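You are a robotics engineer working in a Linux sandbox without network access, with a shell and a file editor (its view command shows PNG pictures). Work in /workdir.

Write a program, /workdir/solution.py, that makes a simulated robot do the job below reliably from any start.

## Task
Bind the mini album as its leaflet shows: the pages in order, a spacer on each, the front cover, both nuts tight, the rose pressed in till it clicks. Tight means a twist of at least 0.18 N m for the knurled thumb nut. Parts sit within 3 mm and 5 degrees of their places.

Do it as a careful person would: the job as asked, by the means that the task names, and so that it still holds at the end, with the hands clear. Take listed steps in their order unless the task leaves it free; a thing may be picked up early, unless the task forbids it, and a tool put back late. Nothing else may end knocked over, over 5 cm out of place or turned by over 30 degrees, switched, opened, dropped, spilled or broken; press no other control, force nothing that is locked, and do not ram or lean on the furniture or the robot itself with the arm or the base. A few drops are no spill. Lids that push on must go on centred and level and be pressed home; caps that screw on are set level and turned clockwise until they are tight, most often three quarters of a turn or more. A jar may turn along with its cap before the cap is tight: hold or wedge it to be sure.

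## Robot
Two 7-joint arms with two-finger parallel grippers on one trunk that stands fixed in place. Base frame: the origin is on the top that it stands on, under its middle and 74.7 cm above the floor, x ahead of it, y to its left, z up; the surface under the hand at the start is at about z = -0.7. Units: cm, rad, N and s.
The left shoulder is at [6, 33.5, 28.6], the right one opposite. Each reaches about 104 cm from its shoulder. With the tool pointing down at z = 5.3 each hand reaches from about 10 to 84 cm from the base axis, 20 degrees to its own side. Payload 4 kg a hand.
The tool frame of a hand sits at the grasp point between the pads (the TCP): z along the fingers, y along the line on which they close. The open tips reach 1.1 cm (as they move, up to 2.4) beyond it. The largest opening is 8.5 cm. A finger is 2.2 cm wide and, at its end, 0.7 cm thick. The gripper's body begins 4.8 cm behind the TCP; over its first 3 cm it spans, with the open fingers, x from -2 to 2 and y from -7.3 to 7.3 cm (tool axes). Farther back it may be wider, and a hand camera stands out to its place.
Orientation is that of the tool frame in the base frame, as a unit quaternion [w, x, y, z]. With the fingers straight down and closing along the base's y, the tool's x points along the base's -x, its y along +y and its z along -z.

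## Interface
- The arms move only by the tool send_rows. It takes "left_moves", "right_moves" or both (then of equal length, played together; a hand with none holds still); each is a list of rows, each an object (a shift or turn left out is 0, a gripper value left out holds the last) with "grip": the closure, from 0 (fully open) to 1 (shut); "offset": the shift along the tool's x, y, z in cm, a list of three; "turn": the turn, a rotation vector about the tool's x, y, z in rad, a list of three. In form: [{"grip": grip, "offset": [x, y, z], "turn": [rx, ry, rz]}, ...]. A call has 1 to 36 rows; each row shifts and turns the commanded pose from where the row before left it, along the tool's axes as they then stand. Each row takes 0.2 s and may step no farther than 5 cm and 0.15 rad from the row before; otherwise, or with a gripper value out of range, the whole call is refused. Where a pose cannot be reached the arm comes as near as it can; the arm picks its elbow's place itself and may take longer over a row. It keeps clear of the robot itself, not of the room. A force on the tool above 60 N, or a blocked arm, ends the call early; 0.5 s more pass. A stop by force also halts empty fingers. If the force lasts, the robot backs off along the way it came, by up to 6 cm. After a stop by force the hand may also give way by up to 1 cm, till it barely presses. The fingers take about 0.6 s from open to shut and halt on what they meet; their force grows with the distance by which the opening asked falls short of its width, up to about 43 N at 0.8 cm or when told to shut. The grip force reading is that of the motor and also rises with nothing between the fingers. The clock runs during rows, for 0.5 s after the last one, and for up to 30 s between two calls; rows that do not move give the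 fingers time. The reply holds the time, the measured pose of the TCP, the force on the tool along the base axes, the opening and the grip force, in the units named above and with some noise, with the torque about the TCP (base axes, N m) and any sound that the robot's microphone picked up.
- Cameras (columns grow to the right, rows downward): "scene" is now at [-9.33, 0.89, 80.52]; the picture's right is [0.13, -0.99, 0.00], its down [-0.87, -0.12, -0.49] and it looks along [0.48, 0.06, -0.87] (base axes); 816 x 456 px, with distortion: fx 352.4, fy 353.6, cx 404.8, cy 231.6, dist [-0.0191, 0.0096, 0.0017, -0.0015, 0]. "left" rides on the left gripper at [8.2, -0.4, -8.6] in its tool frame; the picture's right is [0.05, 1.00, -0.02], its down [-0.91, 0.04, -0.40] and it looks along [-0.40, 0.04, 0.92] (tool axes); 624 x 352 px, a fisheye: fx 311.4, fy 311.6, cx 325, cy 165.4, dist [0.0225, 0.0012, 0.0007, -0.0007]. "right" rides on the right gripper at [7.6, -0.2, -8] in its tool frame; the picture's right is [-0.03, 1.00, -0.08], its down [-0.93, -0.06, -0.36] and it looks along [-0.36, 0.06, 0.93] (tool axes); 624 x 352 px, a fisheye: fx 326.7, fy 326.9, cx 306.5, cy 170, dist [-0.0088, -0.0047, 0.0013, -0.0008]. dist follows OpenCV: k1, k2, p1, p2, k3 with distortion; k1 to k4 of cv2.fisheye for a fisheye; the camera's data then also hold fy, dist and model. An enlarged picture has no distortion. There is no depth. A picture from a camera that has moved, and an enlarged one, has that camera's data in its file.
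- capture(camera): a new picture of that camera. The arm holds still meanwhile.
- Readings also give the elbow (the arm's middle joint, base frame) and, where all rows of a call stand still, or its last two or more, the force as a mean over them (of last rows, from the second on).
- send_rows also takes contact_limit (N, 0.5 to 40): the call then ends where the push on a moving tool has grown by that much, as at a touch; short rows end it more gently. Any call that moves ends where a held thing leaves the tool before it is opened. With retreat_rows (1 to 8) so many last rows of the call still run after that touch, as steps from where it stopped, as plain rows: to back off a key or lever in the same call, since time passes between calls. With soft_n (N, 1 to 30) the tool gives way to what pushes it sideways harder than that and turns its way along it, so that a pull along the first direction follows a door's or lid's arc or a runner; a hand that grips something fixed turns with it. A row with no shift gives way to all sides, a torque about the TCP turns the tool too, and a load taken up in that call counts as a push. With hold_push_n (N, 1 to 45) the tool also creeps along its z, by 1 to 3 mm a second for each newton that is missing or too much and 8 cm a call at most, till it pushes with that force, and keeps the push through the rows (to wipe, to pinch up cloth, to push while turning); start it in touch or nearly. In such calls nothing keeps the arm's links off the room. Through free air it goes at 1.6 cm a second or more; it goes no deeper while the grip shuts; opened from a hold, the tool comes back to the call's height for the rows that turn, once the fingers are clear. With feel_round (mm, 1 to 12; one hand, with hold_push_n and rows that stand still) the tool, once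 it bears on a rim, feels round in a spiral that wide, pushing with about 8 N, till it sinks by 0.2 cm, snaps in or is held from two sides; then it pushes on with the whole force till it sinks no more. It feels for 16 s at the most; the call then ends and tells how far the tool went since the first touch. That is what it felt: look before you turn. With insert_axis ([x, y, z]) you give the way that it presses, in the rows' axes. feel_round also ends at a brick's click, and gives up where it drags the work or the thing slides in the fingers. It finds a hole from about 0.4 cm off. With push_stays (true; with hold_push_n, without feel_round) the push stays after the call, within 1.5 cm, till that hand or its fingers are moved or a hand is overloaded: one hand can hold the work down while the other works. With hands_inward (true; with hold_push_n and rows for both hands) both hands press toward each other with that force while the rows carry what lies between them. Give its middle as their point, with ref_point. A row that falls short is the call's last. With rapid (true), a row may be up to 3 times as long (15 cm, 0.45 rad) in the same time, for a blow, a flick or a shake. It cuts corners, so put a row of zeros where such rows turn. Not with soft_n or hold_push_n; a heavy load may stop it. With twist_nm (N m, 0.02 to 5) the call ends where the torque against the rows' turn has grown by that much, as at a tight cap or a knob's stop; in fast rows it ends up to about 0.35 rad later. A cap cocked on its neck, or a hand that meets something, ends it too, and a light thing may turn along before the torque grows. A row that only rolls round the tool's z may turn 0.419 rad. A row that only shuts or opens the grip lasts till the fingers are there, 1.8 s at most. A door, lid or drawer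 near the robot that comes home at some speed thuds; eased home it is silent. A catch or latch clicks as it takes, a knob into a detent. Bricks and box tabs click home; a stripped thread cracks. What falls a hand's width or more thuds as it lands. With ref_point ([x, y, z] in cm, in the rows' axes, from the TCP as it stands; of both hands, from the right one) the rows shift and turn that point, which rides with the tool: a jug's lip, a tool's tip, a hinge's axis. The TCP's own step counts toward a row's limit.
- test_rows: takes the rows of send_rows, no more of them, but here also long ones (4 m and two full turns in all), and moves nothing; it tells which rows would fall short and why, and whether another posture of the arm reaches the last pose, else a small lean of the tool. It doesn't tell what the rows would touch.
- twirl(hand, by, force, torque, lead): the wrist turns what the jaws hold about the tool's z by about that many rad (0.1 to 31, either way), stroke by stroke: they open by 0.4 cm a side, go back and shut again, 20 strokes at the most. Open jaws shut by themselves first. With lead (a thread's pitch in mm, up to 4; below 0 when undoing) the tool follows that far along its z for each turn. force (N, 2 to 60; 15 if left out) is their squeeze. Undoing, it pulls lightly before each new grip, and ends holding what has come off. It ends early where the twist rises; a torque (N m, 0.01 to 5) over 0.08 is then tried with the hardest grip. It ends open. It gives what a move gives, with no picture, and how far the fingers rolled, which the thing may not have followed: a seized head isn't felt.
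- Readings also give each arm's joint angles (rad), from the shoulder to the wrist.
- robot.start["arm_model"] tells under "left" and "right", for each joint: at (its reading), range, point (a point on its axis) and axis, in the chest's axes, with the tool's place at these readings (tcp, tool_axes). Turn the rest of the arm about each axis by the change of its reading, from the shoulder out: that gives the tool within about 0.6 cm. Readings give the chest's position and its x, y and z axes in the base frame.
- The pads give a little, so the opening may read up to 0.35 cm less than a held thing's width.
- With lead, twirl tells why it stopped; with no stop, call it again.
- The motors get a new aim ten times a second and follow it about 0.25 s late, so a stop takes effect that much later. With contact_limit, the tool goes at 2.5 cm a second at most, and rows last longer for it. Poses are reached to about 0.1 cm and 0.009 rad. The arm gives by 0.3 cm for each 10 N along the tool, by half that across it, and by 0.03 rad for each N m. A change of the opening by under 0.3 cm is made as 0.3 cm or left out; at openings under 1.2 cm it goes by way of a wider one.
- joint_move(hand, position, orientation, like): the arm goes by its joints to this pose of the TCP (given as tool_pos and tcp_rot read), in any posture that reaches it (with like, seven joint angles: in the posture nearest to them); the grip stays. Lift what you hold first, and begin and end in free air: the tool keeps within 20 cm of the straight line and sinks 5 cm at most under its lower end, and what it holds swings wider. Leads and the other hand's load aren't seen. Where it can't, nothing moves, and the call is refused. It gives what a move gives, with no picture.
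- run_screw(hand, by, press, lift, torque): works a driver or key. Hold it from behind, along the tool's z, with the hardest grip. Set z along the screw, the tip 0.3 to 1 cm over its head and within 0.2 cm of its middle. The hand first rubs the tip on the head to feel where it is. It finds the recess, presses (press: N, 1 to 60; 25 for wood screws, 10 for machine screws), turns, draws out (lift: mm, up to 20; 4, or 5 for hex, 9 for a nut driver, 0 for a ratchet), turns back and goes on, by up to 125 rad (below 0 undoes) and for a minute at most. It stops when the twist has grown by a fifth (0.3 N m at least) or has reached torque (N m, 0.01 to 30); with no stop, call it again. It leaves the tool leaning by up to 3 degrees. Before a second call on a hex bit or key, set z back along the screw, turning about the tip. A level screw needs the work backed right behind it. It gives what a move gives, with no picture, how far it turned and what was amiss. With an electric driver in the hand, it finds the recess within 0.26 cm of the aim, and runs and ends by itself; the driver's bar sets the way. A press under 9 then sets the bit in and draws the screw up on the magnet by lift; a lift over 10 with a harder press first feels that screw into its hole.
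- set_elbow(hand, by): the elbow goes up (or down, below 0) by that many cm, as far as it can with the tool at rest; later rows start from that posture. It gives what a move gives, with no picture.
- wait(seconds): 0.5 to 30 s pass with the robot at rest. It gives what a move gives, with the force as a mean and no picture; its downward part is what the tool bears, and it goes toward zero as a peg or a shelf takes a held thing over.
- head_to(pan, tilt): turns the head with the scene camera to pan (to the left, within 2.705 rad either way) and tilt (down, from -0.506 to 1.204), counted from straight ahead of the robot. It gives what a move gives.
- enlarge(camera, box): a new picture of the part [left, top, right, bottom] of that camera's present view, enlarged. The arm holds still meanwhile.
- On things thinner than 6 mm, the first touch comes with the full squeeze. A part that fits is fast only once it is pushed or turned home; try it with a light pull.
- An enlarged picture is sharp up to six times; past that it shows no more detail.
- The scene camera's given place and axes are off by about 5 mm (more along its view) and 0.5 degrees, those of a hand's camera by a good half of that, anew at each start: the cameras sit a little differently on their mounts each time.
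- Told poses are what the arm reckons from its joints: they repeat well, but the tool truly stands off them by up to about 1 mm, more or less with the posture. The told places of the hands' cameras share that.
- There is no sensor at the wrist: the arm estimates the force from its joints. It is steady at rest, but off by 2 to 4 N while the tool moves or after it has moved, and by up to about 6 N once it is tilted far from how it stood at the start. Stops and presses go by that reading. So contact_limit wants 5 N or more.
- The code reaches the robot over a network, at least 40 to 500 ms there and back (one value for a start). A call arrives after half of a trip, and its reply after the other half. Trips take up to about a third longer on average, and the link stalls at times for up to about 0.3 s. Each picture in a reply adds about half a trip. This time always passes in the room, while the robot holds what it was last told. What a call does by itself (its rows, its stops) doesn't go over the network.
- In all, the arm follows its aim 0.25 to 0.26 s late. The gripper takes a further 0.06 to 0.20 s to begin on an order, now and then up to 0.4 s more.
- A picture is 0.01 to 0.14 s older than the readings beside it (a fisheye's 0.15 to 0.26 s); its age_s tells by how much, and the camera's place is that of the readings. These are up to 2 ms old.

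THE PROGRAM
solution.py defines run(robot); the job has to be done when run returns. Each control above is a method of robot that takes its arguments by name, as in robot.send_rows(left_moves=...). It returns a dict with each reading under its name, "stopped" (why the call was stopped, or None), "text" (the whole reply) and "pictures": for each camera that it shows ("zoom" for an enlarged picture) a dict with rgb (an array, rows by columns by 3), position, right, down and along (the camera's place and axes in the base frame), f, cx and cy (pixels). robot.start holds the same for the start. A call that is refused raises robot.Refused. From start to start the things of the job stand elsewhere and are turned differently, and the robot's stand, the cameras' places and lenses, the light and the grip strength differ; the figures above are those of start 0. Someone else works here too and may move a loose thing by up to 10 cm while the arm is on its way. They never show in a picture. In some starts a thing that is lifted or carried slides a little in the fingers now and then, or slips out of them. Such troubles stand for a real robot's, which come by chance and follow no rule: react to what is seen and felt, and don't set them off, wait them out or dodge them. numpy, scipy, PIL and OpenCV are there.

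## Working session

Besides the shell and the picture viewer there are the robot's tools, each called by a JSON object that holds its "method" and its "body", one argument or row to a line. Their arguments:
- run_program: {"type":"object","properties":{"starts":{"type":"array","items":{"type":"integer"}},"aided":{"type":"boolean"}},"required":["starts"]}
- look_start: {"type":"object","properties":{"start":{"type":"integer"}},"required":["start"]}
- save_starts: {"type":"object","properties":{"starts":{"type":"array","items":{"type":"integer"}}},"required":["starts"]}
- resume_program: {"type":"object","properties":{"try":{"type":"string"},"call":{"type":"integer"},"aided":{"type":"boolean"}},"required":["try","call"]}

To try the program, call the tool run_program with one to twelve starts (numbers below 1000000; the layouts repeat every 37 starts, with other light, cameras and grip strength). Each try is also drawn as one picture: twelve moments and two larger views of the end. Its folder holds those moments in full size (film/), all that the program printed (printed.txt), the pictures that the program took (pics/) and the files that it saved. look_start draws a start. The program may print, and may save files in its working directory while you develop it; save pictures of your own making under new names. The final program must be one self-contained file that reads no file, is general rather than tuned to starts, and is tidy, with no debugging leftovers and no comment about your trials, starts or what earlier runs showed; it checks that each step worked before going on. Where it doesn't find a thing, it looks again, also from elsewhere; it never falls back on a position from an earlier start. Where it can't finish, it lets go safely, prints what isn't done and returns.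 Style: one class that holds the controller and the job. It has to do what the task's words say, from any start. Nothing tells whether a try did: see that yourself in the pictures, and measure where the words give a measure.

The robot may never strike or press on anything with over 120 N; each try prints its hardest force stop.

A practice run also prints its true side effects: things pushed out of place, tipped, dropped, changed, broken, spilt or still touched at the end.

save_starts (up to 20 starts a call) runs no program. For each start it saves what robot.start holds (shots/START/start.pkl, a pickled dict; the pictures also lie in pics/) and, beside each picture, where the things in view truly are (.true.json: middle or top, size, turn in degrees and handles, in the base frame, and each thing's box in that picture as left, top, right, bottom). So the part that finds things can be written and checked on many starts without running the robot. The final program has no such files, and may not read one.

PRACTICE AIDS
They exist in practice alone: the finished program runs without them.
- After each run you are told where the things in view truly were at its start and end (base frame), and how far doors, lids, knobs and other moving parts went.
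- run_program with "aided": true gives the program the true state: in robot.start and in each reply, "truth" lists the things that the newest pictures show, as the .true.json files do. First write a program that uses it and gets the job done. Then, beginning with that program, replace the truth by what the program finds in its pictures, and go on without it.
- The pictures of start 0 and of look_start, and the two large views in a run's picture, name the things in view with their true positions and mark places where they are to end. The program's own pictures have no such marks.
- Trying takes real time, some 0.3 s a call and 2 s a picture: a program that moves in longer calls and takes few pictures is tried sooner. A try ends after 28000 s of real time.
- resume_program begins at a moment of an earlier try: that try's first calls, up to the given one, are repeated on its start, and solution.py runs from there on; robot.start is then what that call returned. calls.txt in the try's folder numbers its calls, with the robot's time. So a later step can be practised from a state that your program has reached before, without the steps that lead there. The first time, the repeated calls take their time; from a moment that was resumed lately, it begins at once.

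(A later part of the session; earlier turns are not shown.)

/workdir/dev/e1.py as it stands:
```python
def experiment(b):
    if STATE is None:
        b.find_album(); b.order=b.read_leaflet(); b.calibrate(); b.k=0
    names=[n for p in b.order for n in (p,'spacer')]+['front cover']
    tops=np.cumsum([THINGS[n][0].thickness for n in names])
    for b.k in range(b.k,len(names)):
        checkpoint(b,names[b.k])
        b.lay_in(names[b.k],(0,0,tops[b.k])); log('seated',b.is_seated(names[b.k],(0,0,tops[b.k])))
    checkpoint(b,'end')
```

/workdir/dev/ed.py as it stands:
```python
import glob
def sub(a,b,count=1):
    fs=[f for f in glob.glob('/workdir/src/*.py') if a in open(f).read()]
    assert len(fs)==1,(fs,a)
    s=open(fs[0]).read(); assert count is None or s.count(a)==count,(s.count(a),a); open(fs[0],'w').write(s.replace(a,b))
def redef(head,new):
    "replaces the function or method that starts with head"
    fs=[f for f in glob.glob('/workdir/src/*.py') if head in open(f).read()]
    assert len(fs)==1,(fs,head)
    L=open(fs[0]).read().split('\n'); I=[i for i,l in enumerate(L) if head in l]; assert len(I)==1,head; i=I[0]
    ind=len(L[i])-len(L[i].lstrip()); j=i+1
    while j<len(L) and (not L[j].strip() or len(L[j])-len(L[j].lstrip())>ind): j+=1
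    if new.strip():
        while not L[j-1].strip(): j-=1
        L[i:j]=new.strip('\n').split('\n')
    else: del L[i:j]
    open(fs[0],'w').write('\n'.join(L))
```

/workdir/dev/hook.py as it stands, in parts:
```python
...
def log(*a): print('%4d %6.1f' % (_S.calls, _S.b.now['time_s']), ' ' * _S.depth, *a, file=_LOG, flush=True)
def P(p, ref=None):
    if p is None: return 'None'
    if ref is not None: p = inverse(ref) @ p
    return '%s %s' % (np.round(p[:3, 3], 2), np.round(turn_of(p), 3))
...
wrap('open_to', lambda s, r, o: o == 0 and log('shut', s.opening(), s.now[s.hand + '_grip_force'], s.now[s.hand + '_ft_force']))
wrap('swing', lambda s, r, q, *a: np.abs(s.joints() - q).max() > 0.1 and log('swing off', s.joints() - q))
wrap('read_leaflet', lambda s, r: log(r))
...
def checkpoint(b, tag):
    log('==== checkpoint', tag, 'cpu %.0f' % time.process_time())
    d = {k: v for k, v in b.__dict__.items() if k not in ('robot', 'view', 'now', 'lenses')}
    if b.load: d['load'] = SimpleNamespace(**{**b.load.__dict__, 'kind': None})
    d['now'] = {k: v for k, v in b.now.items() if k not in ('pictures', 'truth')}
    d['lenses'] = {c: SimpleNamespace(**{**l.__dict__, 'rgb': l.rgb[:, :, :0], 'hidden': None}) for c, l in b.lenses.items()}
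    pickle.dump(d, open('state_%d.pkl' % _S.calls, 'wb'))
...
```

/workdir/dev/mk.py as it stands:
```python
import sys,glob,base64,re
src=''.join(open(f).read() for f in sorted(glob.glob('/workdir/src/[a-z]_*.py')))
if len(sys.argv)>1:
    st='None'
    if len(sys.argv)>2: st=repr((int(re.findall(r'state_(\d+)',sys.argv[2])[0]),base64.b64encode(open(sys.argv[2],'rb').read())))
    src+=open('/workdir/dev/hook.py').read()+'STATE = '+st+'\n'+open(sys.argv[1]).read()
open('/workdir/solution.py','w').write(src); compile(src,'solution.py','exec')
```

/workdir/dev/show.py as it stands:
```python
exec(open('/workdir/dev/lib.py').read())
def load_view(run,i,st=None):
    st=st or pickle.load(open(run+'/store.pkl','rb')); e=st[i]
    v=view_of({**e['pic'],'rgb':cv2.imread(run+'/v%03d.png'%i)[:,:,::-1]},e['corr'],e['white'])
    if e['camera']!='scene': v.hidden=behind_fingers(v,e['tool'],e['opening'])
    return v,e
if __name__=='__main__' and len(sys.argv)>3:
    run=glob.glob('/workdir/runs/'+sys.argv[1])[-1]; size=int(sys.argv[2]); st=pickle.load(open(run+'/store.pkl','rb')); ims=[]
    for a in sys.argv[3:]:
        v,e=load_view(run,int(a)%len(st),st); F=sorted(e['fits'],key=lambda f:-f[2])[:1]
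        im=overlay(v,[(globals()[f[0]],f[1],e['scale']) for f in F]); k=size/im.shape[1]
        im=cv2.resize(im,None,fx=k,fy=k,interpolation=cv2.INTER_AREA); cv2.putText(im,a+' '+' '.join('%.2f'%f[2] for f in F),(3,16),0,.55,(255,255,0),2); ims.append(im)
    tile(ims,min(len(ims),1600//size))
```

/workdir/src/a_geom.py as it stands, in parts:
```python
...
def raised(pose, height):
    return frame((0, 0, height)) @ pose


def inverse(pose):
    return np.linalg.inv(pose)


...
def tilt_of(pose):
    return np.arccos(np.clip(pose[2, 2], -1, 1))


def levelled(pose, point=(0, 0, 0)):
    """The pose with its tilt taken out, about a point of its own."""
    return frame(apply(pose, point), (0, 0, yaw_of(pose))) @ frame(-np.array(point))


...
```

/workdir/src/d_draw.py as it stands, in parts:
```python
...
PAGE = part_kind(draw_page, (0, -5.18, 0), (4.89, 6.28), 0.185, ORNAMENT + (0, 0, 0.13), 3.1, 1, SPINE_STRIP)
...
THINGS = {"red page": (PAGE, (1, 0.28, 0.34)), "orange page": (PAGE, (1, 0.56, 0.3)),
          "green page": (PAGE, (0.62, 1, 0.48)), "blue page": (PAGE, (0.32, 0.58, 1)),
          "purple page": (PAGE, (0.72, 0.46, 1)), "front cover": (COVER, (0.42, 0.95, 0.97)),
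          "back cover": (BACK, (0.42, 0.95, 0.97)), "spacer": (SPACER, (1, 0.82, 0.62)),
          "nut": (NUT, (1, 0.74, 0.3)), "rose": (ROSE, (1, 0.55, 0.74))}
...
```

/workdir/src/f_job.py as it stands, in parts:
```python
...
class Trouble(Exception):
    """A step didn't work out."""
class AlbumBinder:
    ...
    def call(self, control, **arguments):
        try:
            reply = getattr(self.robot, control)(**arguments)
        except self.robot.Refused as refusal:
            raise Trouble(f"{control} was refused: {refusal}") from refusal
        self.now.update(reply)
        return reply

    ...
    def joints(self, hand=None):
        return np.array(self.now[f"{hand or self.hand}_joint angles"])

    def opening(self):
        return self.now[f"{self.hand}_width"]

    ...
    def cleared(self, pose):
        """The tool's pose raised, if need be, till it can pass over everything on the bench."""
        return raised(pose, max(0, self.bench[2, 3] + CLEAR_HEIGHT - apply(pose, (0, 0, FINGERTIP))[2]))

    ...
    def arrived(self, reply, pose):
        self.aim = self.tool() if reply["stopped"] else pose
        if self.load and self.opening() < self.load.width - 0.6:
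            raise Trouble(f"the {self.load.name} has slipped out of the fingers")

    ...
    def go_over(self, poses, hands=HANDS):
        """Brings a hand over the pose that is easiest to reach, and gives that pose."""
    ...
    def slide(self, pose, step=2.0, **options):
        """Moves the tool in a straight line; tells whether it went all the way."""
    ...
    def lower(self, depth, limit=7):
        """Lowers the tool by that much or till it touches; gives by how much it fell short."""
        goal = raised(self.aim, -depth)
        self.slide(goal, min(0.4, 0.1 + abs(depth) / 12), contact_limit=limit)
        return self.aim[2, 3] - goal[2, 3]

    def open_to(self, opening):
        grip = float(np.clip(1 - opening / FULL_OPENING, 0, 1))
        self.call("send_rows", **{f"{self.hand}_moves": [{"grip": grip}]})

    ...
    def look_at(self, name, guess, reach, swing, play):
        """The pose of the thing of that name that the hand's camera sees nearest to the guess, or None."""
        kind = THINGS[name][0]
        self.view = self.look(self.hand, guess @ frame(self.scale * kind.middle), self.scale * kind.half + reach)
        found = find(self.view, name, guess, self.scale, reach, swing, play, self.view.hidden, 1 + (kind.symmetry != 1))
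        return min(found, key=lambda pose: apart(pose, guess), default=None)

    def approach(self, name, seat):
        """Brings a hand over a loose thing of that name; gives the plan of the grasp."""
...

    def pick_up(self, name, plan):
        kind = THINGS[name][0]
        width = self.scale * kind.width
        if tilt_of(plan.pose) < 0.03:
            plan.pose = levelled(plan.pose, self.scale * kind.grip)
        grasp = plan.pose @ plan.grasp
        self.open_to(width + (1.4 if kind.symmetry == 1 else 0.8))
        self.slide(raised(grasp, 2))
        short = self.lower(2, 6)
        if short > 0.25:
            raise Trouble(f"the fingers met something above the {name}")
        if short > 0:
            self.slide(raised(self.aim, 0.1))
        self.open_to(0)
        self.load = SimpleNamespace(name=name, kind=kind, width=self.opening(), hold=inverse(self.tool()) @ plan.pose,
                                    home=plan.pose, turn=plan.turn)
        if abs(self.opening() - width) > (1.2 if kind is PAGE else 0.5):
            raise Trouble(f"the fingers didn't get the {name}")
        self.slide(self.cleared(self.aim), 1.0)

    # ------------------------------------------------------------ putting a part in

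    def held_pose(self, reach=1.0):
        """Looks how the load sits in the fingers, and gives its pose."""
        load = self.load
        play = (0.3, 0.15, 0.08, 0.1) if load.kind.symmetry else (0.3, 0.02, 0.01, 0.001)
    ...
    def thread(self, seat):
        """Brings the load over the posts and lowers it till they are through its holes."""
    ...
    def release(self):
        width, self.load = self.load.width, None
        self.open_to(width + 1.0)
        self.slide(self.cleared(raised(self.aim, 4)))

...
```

{"method": "run_program", "body": {
  "starts": [0],
  "aided": true
}}

```text
start 0: the program crashed; ended at 265 s after 157 calls; force stops 0; side effects: none; picture: runs/010_start0/film.png
truly, at the start (base frame, cm): red album page middle [33.1, 42.1, 1.3], turned -99.0 degrees; spine spacer middle [36.1, -20.2, 0.5], turned 79.0 degrees; orange album page middle [43.5, 24.5, 1.3], turned -99.0 degrees; spine spacer middle [35.8, -27.9, 0.5], turned 79.0 degrees; green album page middle [37.9, -11.1, 1.3], turned -99.0 degrees; spine spacer middle [33.7, -32.8, 0.5], turned 82.0 degrees; blue album page middle [45.9, 40.0, 1.3], turned -99.0 degrees; spine spacer middle [24.8, -20.4, 0.5], turned -108.0 degrees; purple album page middle [30.7, 26.5, 1.3], turned -99.0 degrees; spine spacer middle [23.6, -25.6, 0.5], turned 88.0 degrees; album front cover middle [25.1, -9.6, 1.4], turned -90.0 degrees; knurled thumb nut middle [25.1, -33.1, 0.6], turned -128.0 degrees; knurled thumb nut middle [20.2, -30.5, 0.6], turned 24.0 degrees; resin rose middle [44.5, 12.7, 1.0], turned -99.0 degrees; light box leaflet middle [57.1, -18.6, 13.3], turned -99.0 degrees; album leaflet middle [63.4, 27.2, 13.3], turned -99.0 degrees
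truly, at the end (base frame, cm): red album page middle [32.6, 8.0, 0.9], turned -99.0 degrees; spine spacer middle [33.4, 13.2, 1.0], turned 81.0 degrees; orange album page middle [32.6, 8.0, 1.9], turned -99.0 degrees; spine spacer middle [35.8, -27.9, 0.5], turned 79.0 degrees; green album page middle [37.9, -11.1, 1.3], turned -99.0 degrees; spine spacer middle [33.7, -32.8, 0.5], turned 82.0 degrees; blue album page middle [45.9, 40.0, 1.3], turned -99.0 degrees; spine spacer middle [33.5, -19.5, 0.5], turned -106.0 degrees; purple album page middle [30.7, 26.5, 1.3], turned -99.0 degrees; spine spacer middle [23.6, -25.6, 0.5], turned 88.0 degrees; album front cover middle [25.1, -9.6, 1.4], turned -90.0 degrees; knurled thumb nut middle [25.1, -33.1, 0.6], turned -128.0 degrees; knurled thumb nut middle [20.2, -30.5, 0.6], turned 24.0 degrees; resin rose middle [44.5, 12.7, 1.0], turned -99.0 degrees; album back cover middle [32.5, 8.0, 3.4], turned -99.0 degrees; album work board middle [34.3, 7.7, 0.1], turned -99.0 degrees
Traceback (most recent call last):
  File "solution.py", line 1025, in run
    try: experiment(binder(robot, STATE))
         ~~~~~~~~~~^^^^^^^^^^^^^^^^^^^^^^
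  File "solution.py", line 1035, in experiment
    b.lay_in(names[b.k],(0,0,tops[b.k])); log('seated',b.is_seated(names[b.k],(0,0,tops[b.k])))
    ~~~~~~~~^^^^^^^^^^^^^^^^^^^^^^^^^^^^
  File "solution.py", line 949, in lay_in
    self.pick_up(name, self.approach(name, seat))
    ~~~~~~~~~~~~^^^^^^^^^^^^^^^^^^^^^^^^^^^^^^^^^
  File "solution.py", line 893, in pick_up
    raise Trouble(f"the fingers didn't get the {name}")
<run_path>.Trouble: the fingers didn't get the spacer
```

```bash
cd /workdir && cut -c1-250 runs/010_start0/log.txt
```

```text
   1    2.6  swing off [-0.127  0.    -0.126  0.     0.002 -0.004  0.   ]
   2    6.3  swing off [-0.118  0.005 -0.119 -0.007  0.     0.005 -0.005]
   5    7.7  album [32.1   7.71  0.5 ] [ 0.     0.    -0.151] 0.9906964456139797
  10   13.1  ['red page', 'orange page', 'green page', 'blue page', 'purple page']
  35   62.4  swing off [ 0.16  -0.007  0.164  0.007 -0.002 -0.002  0.005]
  60  105.7  cal left [-0.11 -0.24  0.73] [-0.002 -0.001  0.003] [33.28 13.07  0.39] [ 0.     0.    -0.154] 0.9978 [243.207 246.589 206.256]
  60  105.7  cal right [ 0.06 -0.11  0.02] [0.002 0.    0.005] [33.27 13.08  0.35] [ 0.     0.    -0.157] 0.9978 [220.518 221.478 183.459]
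  60  105.7  ==== checkpoint red page cpu 6
  62  109.9  plan 1 left cost 4.2 side 1.57 lean 0.00 turn 0.00 [-0.325  0.261 -0.009  2.316 -0.002  0.558 -1.1  ] [33.69 46.92  0.56] [-0.001 -0.007 -0.152]
  66  119.2  look_at v19 red page [1.0, 0.52, 0.37] [0.24 0.29 0.48] [ 0.005  0.007 -0.002] | album: [-4.55 33.8   0.65] [ 0.004 -0.     0.   ]
  69  125.1  lower 2.00 short 0.00 [-1.8, -0.7, -0.2] err [ 0.013  0.008 -0.054]
  70  127.0  shut 2.72 43.1 [-1.8, -0.6, -0.1]
  74  135.1  look_at v20 red page [1.0] [ 0.09  0.01 -0.06] [ 0.006 -0.001  0.003] | album: [ 0.1  -2.55  8.84] [0.006 0.002 0.003]
  76  136.8  fit v21 POSTS 1.00 [-0.01 -0.01  0.02] [ 0. -0.  0.]
  80  140.8  look_at v22 red page [0.99] [ 0.06 -0.02  0.07] [-0.    -0.001 -0.001] | album: [-0.   -0.02  6.91] [-0.003  0.     0.003]
  81  143.2  lower 1.05 short 0.00 [-0.5, 0.2, 0.6] err [-0.023  0.018 -0.048]
  83  144.6  look_at v23 red page [0.96] [-0.02 -0.02  0.04] [ 0.    -0.002  0.   ] | album: [-0.03 -0.02  5.82] [-0.003 -0.002  0.004]
  84  148.8  lower 5.67 short 0.00 [0.6, -0.1, 0.0] err [ 0.057 -0.052 -0.002]
  89  154.4  look_at v24 red page [0.96] [ 0.03 -0.03  0.02] [0.003 0.    0.003] | album: [ 0.03 -0.03  0.21] [0.003 0.    0.003]
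  89  154.4  seated True
  89  154.4  ==== checkpoint spacer cpu 8
  90  158.8  swing off [ 0.123 -0.003  0.126  0.005 -0.003  0.     0.005]
  91  158.8  plan 5 right cost 6.6 side 3.14 lean 0.00 turn 0.00 [ 0.397  0.343 -0.001  2.176  0.002  0.62   2.56 ] [ 35.98 -20.25   0.7 ] [ 0.001 -0.002 -0.182]
  95  166.4  look_at v26 spacer [1.0, 0.61] [0.1  0.04 0.16] [-0.003  0.003 -0.006] | album: [  8.   -32.46   0.52] [-0.002  0.    -0.031]
  98  172.2  lower 2.00 short 0.00 [0.5, -0.2, 0.5] err [-0.012 -0.038  0.013]
  99  173.4  shut 2.04 42.3 [0.5, -0.2, 0.7]
 103  180.0  look_at v27 spacer [0.9] [ 0.06 -0.1   0.05] [-0.003  0.001 -0.   ] | album: [ 2.54 -3.04  9.61] [-0.005 -0.001 -0.002]
 105  181.7  fit v28 POSTS 1.00 [0.03 0.02 0.03] [ 0. -0. -0.]
 109  186.1  look_at v29 spacer [0.99] [-0.01  0.01 -0.02] [-0.001  0.002  0.004] | album: [ 0.02 -0.01  7.48] [ 0.002  0.001 -0.001]
 110  188.6  lower 1.05 short 0.00 [-0.2, -0.5, 0.6] err [-0.027 -0.052  0.05 ]
 112  189.9  look_at v30 spacer [0.97, 0.46, 0.4] [-0.    0.04  0.04] [-0.004 -0.001 -0.   ] | album: [0.01 0.   6.48] [-0.002 -0.    -0.002]
 113  194.0  lower 5.53 short 0.00 [-0.7, -1.0, 5.1] err [0.023 0.048 0.125]
 118  200.1  look_at v31 spacer [0.88] [0.04 0.1  0.05] [ 0.022 -0.003 -0.001] | album: [0.04 0.1  1.02] [ 0.022 -0.003 -0.001]
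 118  200.1  seated True
 118  200.1  ==== checkpoint orange page cpu 10
 120  203.9  plan 1 left cost 2.5 side 1.57 lean 0.00 turn 0.00 [ 0.236  0.434  0.001  2.009  0.003  0.692 -1.657] [44.15 29.49  0.55] [ 0.001 -0.006 -0.152]
 124  212.1  look_at v33 orange page [1.0, 0.28, 0.3] [0.14 0.13 0.48] [ 0.003  0.007 -0.002] | album: [ 8.35 18.01  0.64] [0.004 0.001 0.   ]
 127  218.0  lower 2.00 short 0.00 [-0.9, 0.0, -0.5] err [-0.014 -0.012 -0.02 ]
 128  219.4  shut 2.88 42.7 [-0.8, 0.0, -0.5]
 132  225.9  look_at v34 orange page [1.0] [ 0.05  0.01 -0.05] [ 0.003  0.001 -0.001] | album: [ 0.08 -2.5   8.76] [ 0.003  0.001 -0.001]
 134  227.7  fit v35 POSTS 1.00 [0.03 0.02 0.03] [ 0.    -0.    -0.001]
 138  231.7  look_at v36 orange page [0.97] [0.   0.06 0.04] [ 0.001  0.    -0.001] | album: [0.04 0.05 6.9 ] [ 0.004  0.001 -0.002]
 139  234.2  lower 1.05 short 0.00 [1.1, -2.1, 0.1] err [-0.003  0.007  0.015]
 141  235.5  look_at v37 orange page [0.97] [ 0.03 -0.05  0.01] [-0.001 -0.    -0.001] | album: [0.06 0.05 5.88] [ 0.003  0.001 -0.003]
 142  239.1  lower 4.75 short 0.00 [-0.3, 1.1, 0.6] err [ 0.047 -0.003  0.063]
 147  244.6  look_at v38 orange page [0.97] [0.09 0.07 0.03] [ 0.006  0.002 -0.004] | album: [0.09 0.07 1.18] [ 0.006  0.002 -0.004]
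 147  244.6  seated True
 147  244.6  ==== checkpoint spacer cpu 12
 148  249.0  swing off [ 0.112 -0.005  0.117  0.005 -0.003  0.     0.002]
 149  249.0  plan 4 left cost 5.4 side 0.00 lean 0.00 turn 0.00 [ 1.232  0.777 -0.     1.324  0.001  1.04  -0.925] [ 24.75 -20.45   0.66] [ 0.    -0.001 -0.307]
 153  257.1  look_at v40 spacer [1.0] [0.06 0.04 0.25] [ 0.005  0.    -0.004] | album: [ -3.22 -34.4    0.52] [ 0.005 -0.001 -0.156]
 156  263.0  lower 2.00 short 0.00 [-1.1, 0.2, -0.1] err [-0.053 -0.037 -0.032]
 157  264.3  shut 0.0 34.4 [-1.2, 0.3, -0.1]
```

```bash
cd /workdir && python3 dev/show.py 010_start0 400 20 21 22 23 27 28 29 31
```

```text
(no output)
```

View /workdir/dev/a.png

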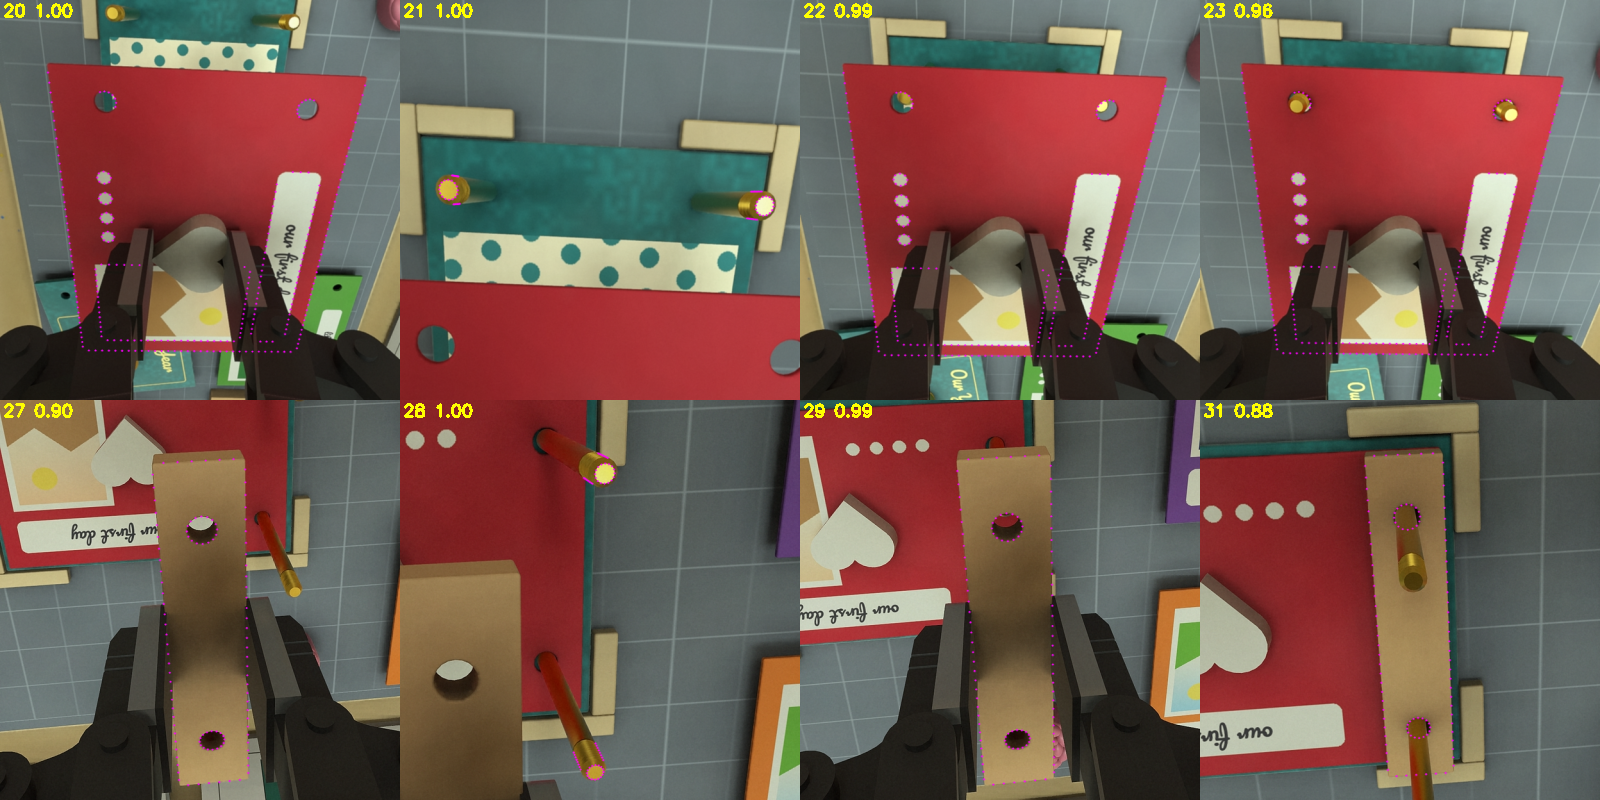

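```bash
cd /workdir && python3 - <<'E'
exec(open('/workdir/dev/ed.py').read())
redef("    def pick_up(",'''
    def pick_up(self, name, plan):
        kind = THINGS[name][0]
        width = self.scale * kind.width
        self.open_to(width + (1.4 if kind.symmetry == 1 else 0.8))
        self.slide(raised(plan.pose @ plan.grasp, 2))
        pose = self.look_at(name, plan.pose, 1, 0.1, (0.5, 0.1, 0.05, 0.1) if kind.symmetry else (0.5, 0.1, 0.005, 0.001))
        if pose is None:
            raise Trouble(f"the {name} is no longer where it was")
        if tilt_of(pose) < 0.03:
            pose = levelled(pose, self.scale * kind.grip)
        self.slide(raised(pose @ plan.grasp, 1.2))
        short = self.lower(1.2, 6)
        if short > 0.25:
            raise Trouble(f"the fingers met something above the {name}")
        if short > 0:
            self.slide(raised(self.aim, 0.1))
        self.open_to(0)
        if abs(self.opening() - width) > (1.2 if kind is PAGE else 0.5):
            self.open_to(max(width, self.opening() + 1))
            raise Trouble(f"the fingers didn't get the {name}")
        self.load = SimpleNamespace(name=name, kind=kind, width=self.opening(), hold=inverse(self.tool()) @ pose,
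                                    home=pose, turn=plan.turn)
        self.slide(self.cleared(self.aim), 1.0)
''')
open('/workdir/src/f_job.py','a').write('''
    # ------------------------------------------------------------ going on after trouble

    def put_down(self, pose):
        tool = pose @ inverse(self.load.hold)
        self.go_over([tool], [self.hand])
        self.lower((self.aim - tool)[2, 3] + 0.05, 6)
        self.release()

    def back_off(self):
        """Lifts the hand clear, and puts back what it still holds."""
        if self.hand:
            self.slide(self.cleared(self.aim), 1.0)
        if self.load:
            self.put_down(self.load.home)

    def persist(self, step, *arguments):
        """Tries a step till it has worked."""
        for _ in range(6):
            try:
                self.back_off()
                return step(*arguments)
            except Trouble as trouble:
                print(f"Trying again: {trouble}")
                reason = str(trouble)
        raise Trouble(reason)
''')
sub('''            raise Trouble(f"the {self.load.name} has slipped out of the fingers")''','''            name, self.load = self.load.name, None
            raise Trouble(f"the {name} has slipped out of the fingers")''')
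E
sed -i 's/b.lay_in(names/b.persist(b.lay_in,names/' dev/e1.py; sed -i "s/np.abs(s.joints() - q).max() > 0.1 and/np.abs(s.joints() - q).max() > 0.25 and/" dev/hook.py; python3 dev/mk.py dev/e1.py runs/010_start0/state_147.pkl
```

```text
(no output)
```

{"method": "resume_program", "body": {
  "try": "010_start0",
  "call": 147,
  "aided": true
}}

```text
start 0: the program ran to its end; ended at 688 s after 293 calls; force stops 0; side effects: none; picture: runs/011_start0/film.png
truly, at the start (base frame, cm): red album page middle [33.1, 42.1, 1.3], turned -99.0 degrees; spine spacer middle [36.1, -20.2, 0.5], turned 79.0 degrees; orange album page middle [43.5, 24.5, 1.3], turned -99.0 degrees; spine spacer middle [35.8, -27.9, 0.5], turned 79.0 degrees; green album page middle [37.9, -11.1, 1.3], turned -99.0 degrees; spine spacer middle [33.7, -32.8, 0.5], turned 82.0 degrees; blue album page middle [45.9, 40.0, 1.3], turned -99.0 degrees; spine spacer middle [24.8, -20.4, 0.5], turned -108.0 degrees; purple album page middle [30.7, 26.5, 1.3], turned -99.0 degrees; spine spacer middle [23.6, -25.6, 0.5], turned 88.0 degrees; album front cover middle [25.1, -9.6, 1.4], turned -90.0 degrees; knurled thumb nut middle [25.1, -33.1, 0.6], turned -128.0 degrees; knurled thumb nut middle [20.2, -30.5, 0.6], turned 24.0 degrees; resin rose middle [44.5, 12.7, 1.0], turned -99.0 degrees; light box leaflet middle [57.1, -18.6, 13.3], turned -99.0 degrees; album leaflet middle [63.4, 27.2, 13.3], turned -99.0 degrees
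truly, at the end (base frame, cm): red album page middle [32.6, 8.0, 0.9], turned -99.0 degrees; spine spacer middle [33.4, 13.2, 1.0], turned 81.0 degrees; orange album page middle [32.6, 8.0, 1.8], turned -99.0 degrees; spine spacer middle [33.4, 13.2, 4.0], turned 81.0 degrees; green album page middle [32.5, 8.0, 2.8], turned -99.0 degrees; spine spacer middle [33.3, 13.2, 5.1], turned 81.0 degrees; blue album page middle [32.5, 8.0, 3.8], turned -99.0 degrees; spine spacer middle [33.4, 13.1, 2.0], turned -99.0 degrees; purple album page middle [32.6, 8.1, 4.7], turned -99.0 degrees; spine spacer middle [33.3, 13.2, 3.0], turned 81.0 degrees; album front cover middle [32.6, 8.0, 5.9], turned -99.0 degrees; knurled thumb nut middle [25.1, -33.1, 0.6], turned -128.0 degrees; knurled thumb nut middle [20.2, -30.5, 0.6], turned 24.0 degrees; resin rose middle [44.5, 12.7, 1.0], turned -99.0 degrees; album back cover middle [32.5, 8.0, 3.4], turned -99.0 degrees; album work board middle [34.3, 7.7, 0.1], turned -99.0 degrees
Trying again: the spacer is no longer where it was
Trying again: the purple page has slipped out of the fingers
```

```bash
cd /workdir && grep -E "TROUBLE|plan|POSTS|shut|seated|send_rows|joint_move|lower [2-9]|=====" runs/011_start0/log.txt | cut -c1-200; grep -B1 seated runs/011_start0/log.txt | grep look | sed 's/.*look_at//; s/\] \[.*album:/]/'; grep -B7 -A5 slipped runs/011_start0/log.txt | cut -c1-260
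```

```text
 150  249.8  plan 4 left cost 5.4 side 0.00 lean 0.00 turn 0.00 [ 1.232  0.777  0.     1.324  0.001  1.04  -0.925] [ 24.75 -20.45   0.67] [ 0.    -0.001 -0.307]
 161  269.3  plan 4 left cost 5.1 side 0.00 lean 0.00 turn 0.00 [ 1.089  0.834 -0.001  1.204  0.001  1.103 -0.808] [ 33.3  -19.55   0.76] [ 0.     0.    -0.282]
 173  288.5  shut 2.04 42.9 [0.6, 1.3, 0.8]
 179  297.8  fit v7 POSTS 0.98 [0.04 0.02 0.02] [ 0.     0.    -0.003]
 187  309.7  lower 4.56 short 0.00 [0.8, 0.7, 3.9] err [ 0.031 -0.004  0.113]
 192  315.3  seated True
 196  320.7  plan 1 right cost 2.2 side 1.57 lean 0.00 turn 0.00 [ 0.593  0.436 -0.     2.007  0.001  0.694  0.825] [38.72 -6.12  0.54] [ 0.003 -0.005 -0.151]
 207  341.4  shut 2.92 42.7 [1.3, 0.9, 0.7]
 213  349.0  fit v16 POSTS 1.00 [ 0.08 -0.02  0.05] [-0.    -0.    -0.002]
 221  360.0  lower 3.80 short 0.00 [-0.9, -0.8, 3.8] err [-0.065 -0.02   0.125]
 226  365.6  seated True
 229  370.3  plan 3 left cost 4.4 side 0.00 lean 0.00 turn 0.00 [ 1.278  0.881 -0.     1.104  0.001  1.156 -1.245] [ 23.53 -25.65   0.7 ] [ 0.001  0.    -0.034]
 241  389.5  shut 2.04 43.0 [1.9, 0.1, 0.7]
 247  398.9  fit v24 POSTS 1.00 [0.08 0.04 0.04] [ 0.     0.    -0.002]
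 255  410.2  lower 3.59 short 0.00 [2.0, 0.5, 5.5] err [-0.012  0.005  0.168]
 260  416.2  seated True
 263  421.7  plan 1 left cost 3.0 side 1.57 lean 0.00 turn 0.00 [-0.172  0.466 -0.004  1.95  -0.001  0.721 -1.248] [46.51 44.99  0.58] [-0.001 -0.005 -0.153]
 274  439.6  shut 2.2 42.7 [0.9, -0.4, 0.7]
 280  449.1  fit v32 POSTS 1.00 [0.05 0.02 0.03] [ 0.    -0.    -0.001]
 288  459.9  lower 2.82 short 0.00 [-0.6, 0.0, 2.3] err [-0.016 -0.015  0.1  ]
 293  465.2  seated True
 296  470.6  plan 2 right cost 4.8 side 3.14 lean 0.00 turn 0.00 [-0.001  0.312 -0.206  2.244  0.113  0.592  2.656] [ 35.66 -27.84   0.78] [ 0.001 -0.003 -0.196]
 307  491.4  shut 2.04 42.9 [-1.3, 1.0, 2.3]
 313  500.8  fit v40 POSTS 1.00 [0.05 0.05 0.03] [ 0.    -0.    -0.003]
 321  512.1  lower 2.58 short 0.00 [-0.6, -1.9, 5.5] err [0.053 0.    0.2  ]
 326  517.6  seated True
 329  522.4  plan 1 left cost 2.4 side 1.57 lean 0.00 turn 0.00 [ 0.264  0.215 -0.014  2.39   0.005  0.529 -1.699] [31.39 31.44  0.42] [-0.002 -0.007 -0.152]
 340  540.9  shut 3.0 42.6 [-0.2, 0.0, -1.2]
 341  543.8  send_rows ['stopped in row 9 (left hand): the held thing left the tool; the commanded pose is now the measured one'] [0.0, 0.2, -1.6]
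 344  549.0  plan 1 left cost 2.3 side 1.57 lean 0.00 turn 0.00 [ 0.244  0.216 -0.015  2.389  0.002  0.534 -1.666] [31.49 31.87  0.52] [-0.003 -0.003 -0.164]
 355  568.0  shut 3.0 42.5 [0.7, -0.4, -0.3]
 361  576.3  fit v51 POSTS 1.00 [0.04 0.02 0.03] [ 0.    -0.    -0.002]
 374  592.3  seated True
 377  597.6  plan 1 right cost 4.9 side 3.14 lean 0.00 turn 0.00 [-0.379  0.297 -0.464  2.308  0.242  0.578  2.737] [ 33.57 -32.69   0.74] [ 0.001 -0.001 -0.133]
 388  614.9  shut 2.04 42.8 [-0.2, -0.4, 0.4]
 394  625.3  fit v59 POSTS 1.00 [0.07 0.03 0.04] [-0.    -0.    -0.003]
 407  641.3  seated True
 410  645.9  plan 1 left cost 1.9 side 1.57 lean 0.00 turn 0.00 [ 1.259  0.605  0.13   1.679 -0.102  0.868 -2.656] [24.95 -4.59  0.97] [ 0.002  0.005 -0.001]
 421  664.4  shut 3.52 42.7 [-0.4, 0.7, 0.9]
 427  672.2  fit v67 POSTS 0.95 [0.05 0.05 0.04] [ 0.    -0.    -0.001]
 440  687.2  seated False
 v10 spacer [0.88] [ 0.06 -0.03  2.  ] [-0.004  0.005 -0.002]
 v19 green page [0.98] [ 0.02 -0.01  2.23] [ 0.012 -0.    -0.001]
 v27 spacer [0.85, 0.64] [0.04 0.05 3.02] [ 0.006  0.003 -0.003]
 v35 blue page [0.97] [0.05 0.   3.23] [ 0.018  0.002 -0.003]
 v43 spacer [0.86] [0.11 0.1  4.06] [ 0.009 -0.003 -0.005]
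 v54 purple page [0.97] [0.07 0.05 4.26] [ 0.025  0.002 -0.005]
 v62 spacer [0.9] [0.03 0.1  5.06] [ 0.029 -0.001 -0.002]
 v70 front cover [0.88] [0.11 0.06 5.46] [ 0.037  0.003 -0.   ]
```

```bash
cd /workdir && head -2 runs/011_start0/calls.txt | cut -c1-200; tail -3 runs/011_start0/calls.txt | cut -c1-200; python3 - <<'E'
import pickle
st=pickle.load(open('runs/011_start0/store.pkl','rb'))
for t in sorted(st[-1]['truth'],key=lambda t:t['centre'][2]): print({k:v for k,v in t.items() if k!='box'})
E
python3 dev/show.py 011_start0 400 66 67 70 49
```

```text
1 2.6 s joint_move
2 6.3 s joint_move
438 685.9 s send_rows
439 687.2 s wait
440 687.5 s enlarge
{'name': 'album work board', 'centre': [34.3, 7.7, 0.1], 'size': [85.1, 26.8, 1.5], 'yaw': -99.0, 'tilt': 0, 'foot_top_z': [-0.7, 0.8]}
{'name': 'knurled thumb nut', 'centre': [25.1, -33.1, 0.6], 'size': [2.4, 2.3, 1.1], 'yaw': -128.0, 'tilt': 0, 'foot_top_z': [0.1, 1.2]}
{'name': 'knurled thumb nut', 'centre': [20.2, -30.5, 0.6], 'size': [2.4, 2.3, 1.1], 'yaw': 24.0, 'tilt': 0, 'foot_top_z': [0.1, 1.2]}
{'name': 'red album page', 'centre': [32.6, 8.0, 0.9], 'size': [12.6, 9.8, 1.0], 'yaw': -99.0, 'tilt': 0, 'foot_top_z': [0.4, 1.4]}
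{'name': 'spine spacer', 'centre': [33.4, 13.2, 1.0], 'size': [2.0, 9.8, 0.8], 'yaw': 81.0, 'tilt': 0, 'foot_top_z': [0.6, 1.4]}
{'name': 'resin rose', 'centre': [44.5, 12.7, 1.0], 'size': [3.0, 3.0, 1.8], 'yaw': -99.0, 'tilt': 0, 'foot_top_z': [0.1, 1.9]}
{'name': 'orange album page', 'centre': [32.6, 8.0, 1.8], 'size': [12.6, 9.8, 1.0], 'yaw': -99.0, 'tilt': 1, 'foot_top_z': [1.3, 2.4]}
{'name': 'spine spacer', 'centre': [33.4, 13.1, 2.0], 'size': [2.0, 9.8, 0.8], 'yaw': -99.0, 'tilt': 0, 'foot_top_z': [1.6, 2.4]}
{'name': 'green album page', 'centre': [32.5, 8.0, 2.8], 'size': [12.6, 9.8, 1.0], 'yaw': -99.0, 'tilt': 1, 'foot_top_z': [2.2, 3.4]}
{'name': 'spine spacer', 'centre': [33.3, 13.2, 3.0], 'size': [2.0, 9.8, 0.8], 'yaw': 81.0, 'tilt': 0, 'foot_top_z': [2.6, 3.4]}
{'name': 'album back cover', 'centre': [32.5, 8.0, 3.4], 'size': [13.1, 10.4, 6.7], 'yaw': -99.0, 'tilt': 0, 'foot_top_z': [0.1, 6.7]}
{'name': 'blue album page', 'centre': [32.5, 8.0, 3.8], 'size': [12.6, 9.8, 1.0], 'yaw': -99.0, 'tilt': 2, 'foot_top_z': [3.2, 4.4]}
{'name': 'spine spacer', 'centre': [33.4, 13.2, 4.0], 'size': [2.0, 9.8, 0.8], 'yaw': 81.0, 'tilt': 1, 'foot_top_z': [3.6, 4.5]}
{'name': 'purple album page', 'centre': [32.6, 8.1, 4.7], 'size': [12.6, 9.8, 1.0], 'yaw': -99.0, 'tilt': 2, 'foot_top_z': [4.1, 5.4]}
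{'name': 'spine spacer', 'centre': [33.3, 13.2, 5.1], 'size': [2.0, 9.8, 0.8], 'yaw': 81.0, 'tilt': 1, 'foot_top_z': [4.6, 5.5]}
{'name': 'album front cover', 'centre': [32.6, 8.0, 5.9], 'size': [13.1, 10.4, 1.2], 'yaw': -99.0, 'tilt': 2, 'foot_top_z': [5.1, 6.7]}
```

View /workdir/dev/a.png

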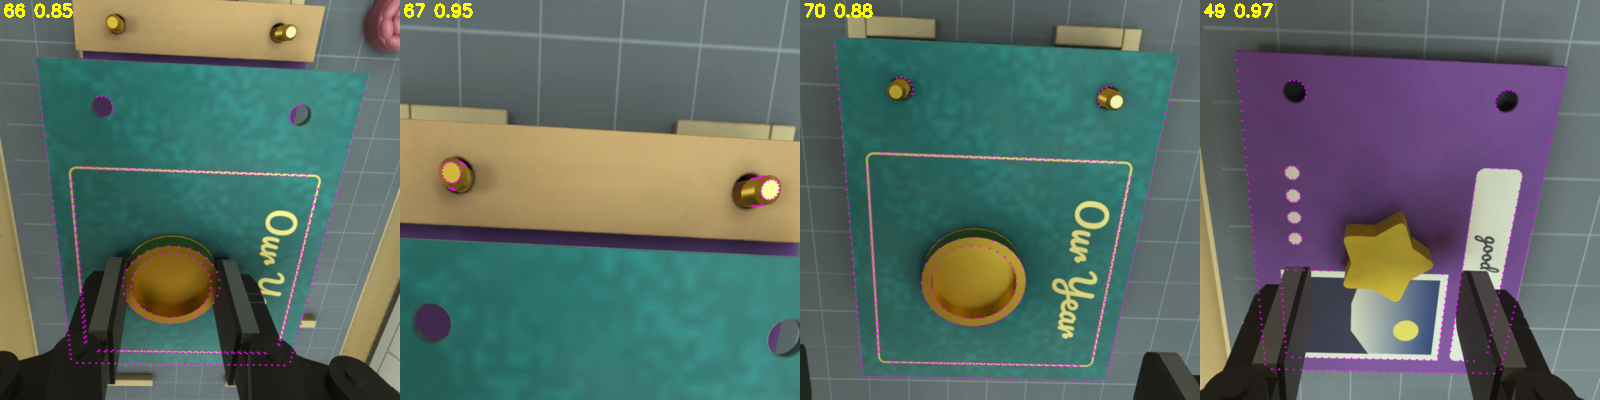

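```bash
cd /workdir && cat >> dev/hook.py <<'E'
def truths(b, *names):
    for t in b.now.get('truth', []):
        if t['name'].startswith(names): log('   truth', {k: v for k, v in t.items() if k not in ('box', 'size')})
E
cat > dev/e2.py <<'E'
def experiment(b):
    seat=(3.234,0,5.2+1.11)
    b.pick_up('nut',b.approach('nut',seat)); b.thread(seat); truths(b,'knurl')
    checkpoint(b,'over post')
    b.lower(1.0,5); b.held_pose(); truths(b,'knurl')
    checkpoint(b,'on post')
    h=b.hand
    for by in (3,6.28,6.28,12.6,25,25):
        z=b.tool()[2,3]
        r=b.call('twirl',hand=h,by=by,force=20,torque=0.25,lead=1.0); b.aim=b.tool()
        log('twirl',by,'dz %.3f'%(b.tool()[2,3]-z),P(b.tool()),b.joints(),b.opening(),r[h+'_ft_torque'])
        b.look_at('nut',b.tool()@b.load.hold,1,0,(0.3,0.3,0.01,0.001)); truths(b,'knurl','album front')
        if 'twist' in r['text']: break
    checkpoint(b,'end')
E
python3 dev/mk.py dev/e2.py runs/011_start0/state_440.pkl
```

```text
(no output)
```

{"method": "resume_program", "body": {
  "try": "011_start0",
  "call": 440,
  "aided": true
}}

```text
start 0: the program ran to its end; ended at 766 s after 33 calls; force stops 0; side effects: the hand isn't clear of al nut1; picture: runs/012_start0/film.png
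truly, at the start (base frame, cm): red album page middle [33.1, 42.1, 1.3], turned -99.0 degrees; spine spacer middle [36.1, -20.2, 0.5], turned 79.0 degrees; orange album page middle [43.5, 24.5, 1.3], turned -99.0 degrees; spine spacer middle [35.8, -27.9, 0.5], turned 79.0 degrees; green album page middle [37.9, -11.1, 1.3], turned -99.0 degrees; spine spacer middle [33.7, -32.8, 0.5], turned 82.0 degrees; blue album page middle [45.9, 40.0, 1.3], turned -99.0 degrees; spine spacer middle [24.8, -20.4, 0.5], turned -108.0 degrees; purple album page middle [30.7, 26.5, 1.3], turned -99.0 degrees; spine spacer middle [23.6, -25.6, 0.5], turned 88.0 degrees; album front cover middle [25.1, -9.6, 1.4], turned -90.0 degrees; knurled thumb nut middle [25.1, -33.1, 0.6], turned -128.0 degrees; knurled thumb nut middle [20.2, -30.5, 0.6], turned 24.0 degrees; resin rose middle [44.5, 12.7, 1.0], turned -99.0 degrees; light box leaflet middle [57.1, -18.6, 13.3], turned -99.0 degrees; album leaflet middle [63.4, 27.2, 13.3], turned -99.0 degrees
truly, at the end (base frame, cm): red album page middle [32.6, 7.9, 0.9], turned -98.0 degrees; orange album page middle [32.6, 8.0, 1.8], turned -99.0 degrees; spine spacer middle [33.4, 13.1, 4.0], turned 82.0 degrees; green album page middle [32.5, 8.0, 2.8], turned -99.0 degrees; spine spacer middle [33.2, 11.6, 5.0], turned 82.0 degrees; blue album page middle [32.5, 8.0, 3.8], turned -98.0 degrees; spine spacer middle [33.3, 13.1, 2.0], turned -99.0 degrees; purple album page middle [32.2, 4.9, 4.5], turned -101.0 degrees; spine spacer middle [33.3, 13.1, 3.0], turned 81.0 degrees; album front cover middle [32.2, 6.3, 5.9], turned -99.0 degrees; knurled thumb nut middle [25.1, -33.1, 0.6], turned -128.0 degrees; knurled thumb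 nut middle [36.5, 12.6, 6.6], turned 57.0 degrees; resin rose middle [44.5, 12.7, 1.0], turned -99.0 degrees; album back cover middle [32.5, 8.0, 3.4], turned -99.0 degrees; album work board middle [34.3, 7.7, 0.1], turned -99.0 degrees; album leaflet middle [63.4, 27.2, 13.3], turned -99.0 degrees
```

```bash
cd /workdir; cut -c1-420 runs/012_start0/log.txt
```

```text
 442  690.6  plan 2 left cost 3.9 side 0.00 lean 0.00 turn 0.00 [ 1.317  0.975 -0.097  0.911  0.088  1.255 -1.241] [ 19.9  -30.25   1.71] [-0.003 -0.004 -0.157]
 447  699.7  look_at v1 nut [0.83] [ 0.37 -0.26 -0.48] [ 0.001  0.001 -0.   ] | album: [ -6.2  -45.13   0.84] [-0.002 -0.004 -0.003]
 451  704.5  look_at v2 nut [0.95] [-0.01  0.   -0.06] [ 0.001  0.003 -0.   ] | album: [ -6.22 -45.13   0.78] [-0.001 -0.001 -0.003]
 453  708.2  lower 1.20 short 0.00 [0.4, 1.2, 1.2] err [ 0.023  0.039 -0.034]
 454  709.6  shut 2.32 42.9 [0.4, 1.2, 1.5]
 458  717.6  look_at v3 nut [0.96, 0.19] [ 0.01 -0.01 -0.02] [ 0.004 -0.002  0.   ] | album: [0.76 0.02 9.76] [ 0.01   0.    -0.003]
 460  719.4  fit v4 POSTS 0.62 [ 0.04  0.05 -0.  ] [0. 0. 0.]
 464  723.4  look_at v5 nut [0.96, 0.14] [-0.01  0.04 -0.  ] [ 0.004  0.006 -0.   ] | album: [3.25 0.05 7.74] [ 0.004  0.003 -0.003]
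 464  723.4     truth {'name': 'knurled thumb nut', 'centre': [25.1, -33.1, 0.6], 'yaw': -128.0, 'tilt': 0, 'foot_top_z': [0.1, 1.2]}
 464  723.4     truth {'name': 'knurled thumb nut', 'centre': [36.5, 12.6, 7.6], 'yaw': 24.0, 'tilt': 0, 'foot_top_z': [7.0, 8.2]}
 464  723.4  ==== checkpoint over post cpu 2
 465  726.1  send_rows ["stopped in row 6 (left hand): the force on the tool changed by as much as was asked; the commanded pose now lies on the row's line, as far along as the tool got"] [-0.2, -0.2, 1.4]
 465  726.1  lower 1.00 short 0.08 [-0.2, -0.2, 1.4] err [0. 0. 0.]
 467  727.3  look_at v6 nut [0.97] [-0.   -0.03 -0.01] [-0.001 -0.002 -0.   ] | album: [3.29 0.04 6.82] [ 0.003  0.001 -0.003]
 467  727.3     truth {'name': 'knurled thumb nut', 'centre': [25.1, -33.1, 0.6], 'yaw': -128.0, 'tilt': 0, 'foot_top_z': [0.1, 1.2]}
 467  727.3     truth {'name': 'knurled thumb nut', 'centre': [36.5, 12.6, 6.7], 'yaw': 24.0, 'tilt': 0, 'foot_top_z': [6.1, 7.2]}
 467  727.3  ==== checkpoint on post cpu 2
 468  736.8  twirl ['fingers rolled: 3.002', 'strokes: 2'] [-0.4, 1.9, -0.2]
 468  736.8  twirl 3 dz -0.020 [36.5  12.68  8.76] [-0.016 -3.14   0.006] [-0.016  0.658 -0.859  2.059  0.731  0.759  1.848] 3.52 [-0.37, -0.07, 0.02]
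 470  738.1  look_at v7 nut [0.95] [-0.01  0.04 -0.04] [-0.008 -0.003 -0.   ] | album: [3.3  0.07 6.75] [ 0.001 -0.007 -2.999]
 470  738.1     truth {'name': 'album front cover', 'centre': [32.2, 6.4, 5.9], 'yaw': -99.0, 'tilt': 4, 'foot_top_z': [4.8, 6.9]}
 470  738.1     truth {'name': 'knurled thumb nut', 'centre': [25.1, -33.1, 0.6], 'yaw': -128.0, 'tilt': 0, 'foot_top_z': [0.1, 1.2]}
 470  738.1     truth {'name': 'knurled thumb nut', 'centre': [36.5, 12.6, 6.6], 'yaw': -147.0, 'tilt': 0, 'foot_top_z': [6.1, 7.2]}
 471  763.8  twirl ['fingers rolled: 2.566', 'strokes: 3', 'stopped: the twist at the wrist rose to the torque asked for'] [-0.2, 1.3, 0.1]
 471  763.8  twirl 6.28 dz -0.030 [36.5  12.64  8.72] [ 2.074 -2.357  0.006] [ 0.236  0.532 -0.471  2.072  0.4    0.621  0.719] 3.44 [-0.38, 0.0, 0.1]
 473  765.1  look_at v8 nut [0.97, 0.24, 0.24] [ 0.09 -0.01 -0.02] [-0.007 -0.005 -0.   ] | album: [3.23 0.02 6.73] [-0.001 -0.006 -1.545]
 473  765.1     truth {'name': 'album front cover', 'centre': [32.2, 6.3, 5.9], 'yaw': -99.0, 'tilt': 4, 'foot_top_z': [4.9, 6.9]}
 473  765.1     truth {'name': 'knurled thumb nut', 'centre': [25.1, -33.1, 0.6], 'yaw': -128.0, 'tilt': 0, 'foot_top_z': [0.1, 1.2]}
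 473  765.1     truth {'name': 'knurled thumb nut', 'centre': [36.5, 12.6, 6.6], 'yaw': 57.0, 'tilt': 0, 'foot_top_z': [6.0, 7.2]}
 473  765.1  ==== checkpoint end cpu 2
```

```bash
cd /workdir && python3 dev/show.py 012_start0 400 0 1 2 3 4 5 7 8; sed -n 339,343p runs/012_start0/calls.txt | cut -c1-200; sed -n 339,343p runs/011_start0/calls.txt | cut -c1-200
```

```text
339 539.3 s send_rows
340 540.9 s send_rows
341 543.5 s send_rows
342 544.4 s send_rows
343 548.7 s joint_move
339 539.3 s send_rows
340 540.9 s send_rows
341 543.8 s send_rows
342 544.7 s send_rows
343 549.0 s joint_move
```

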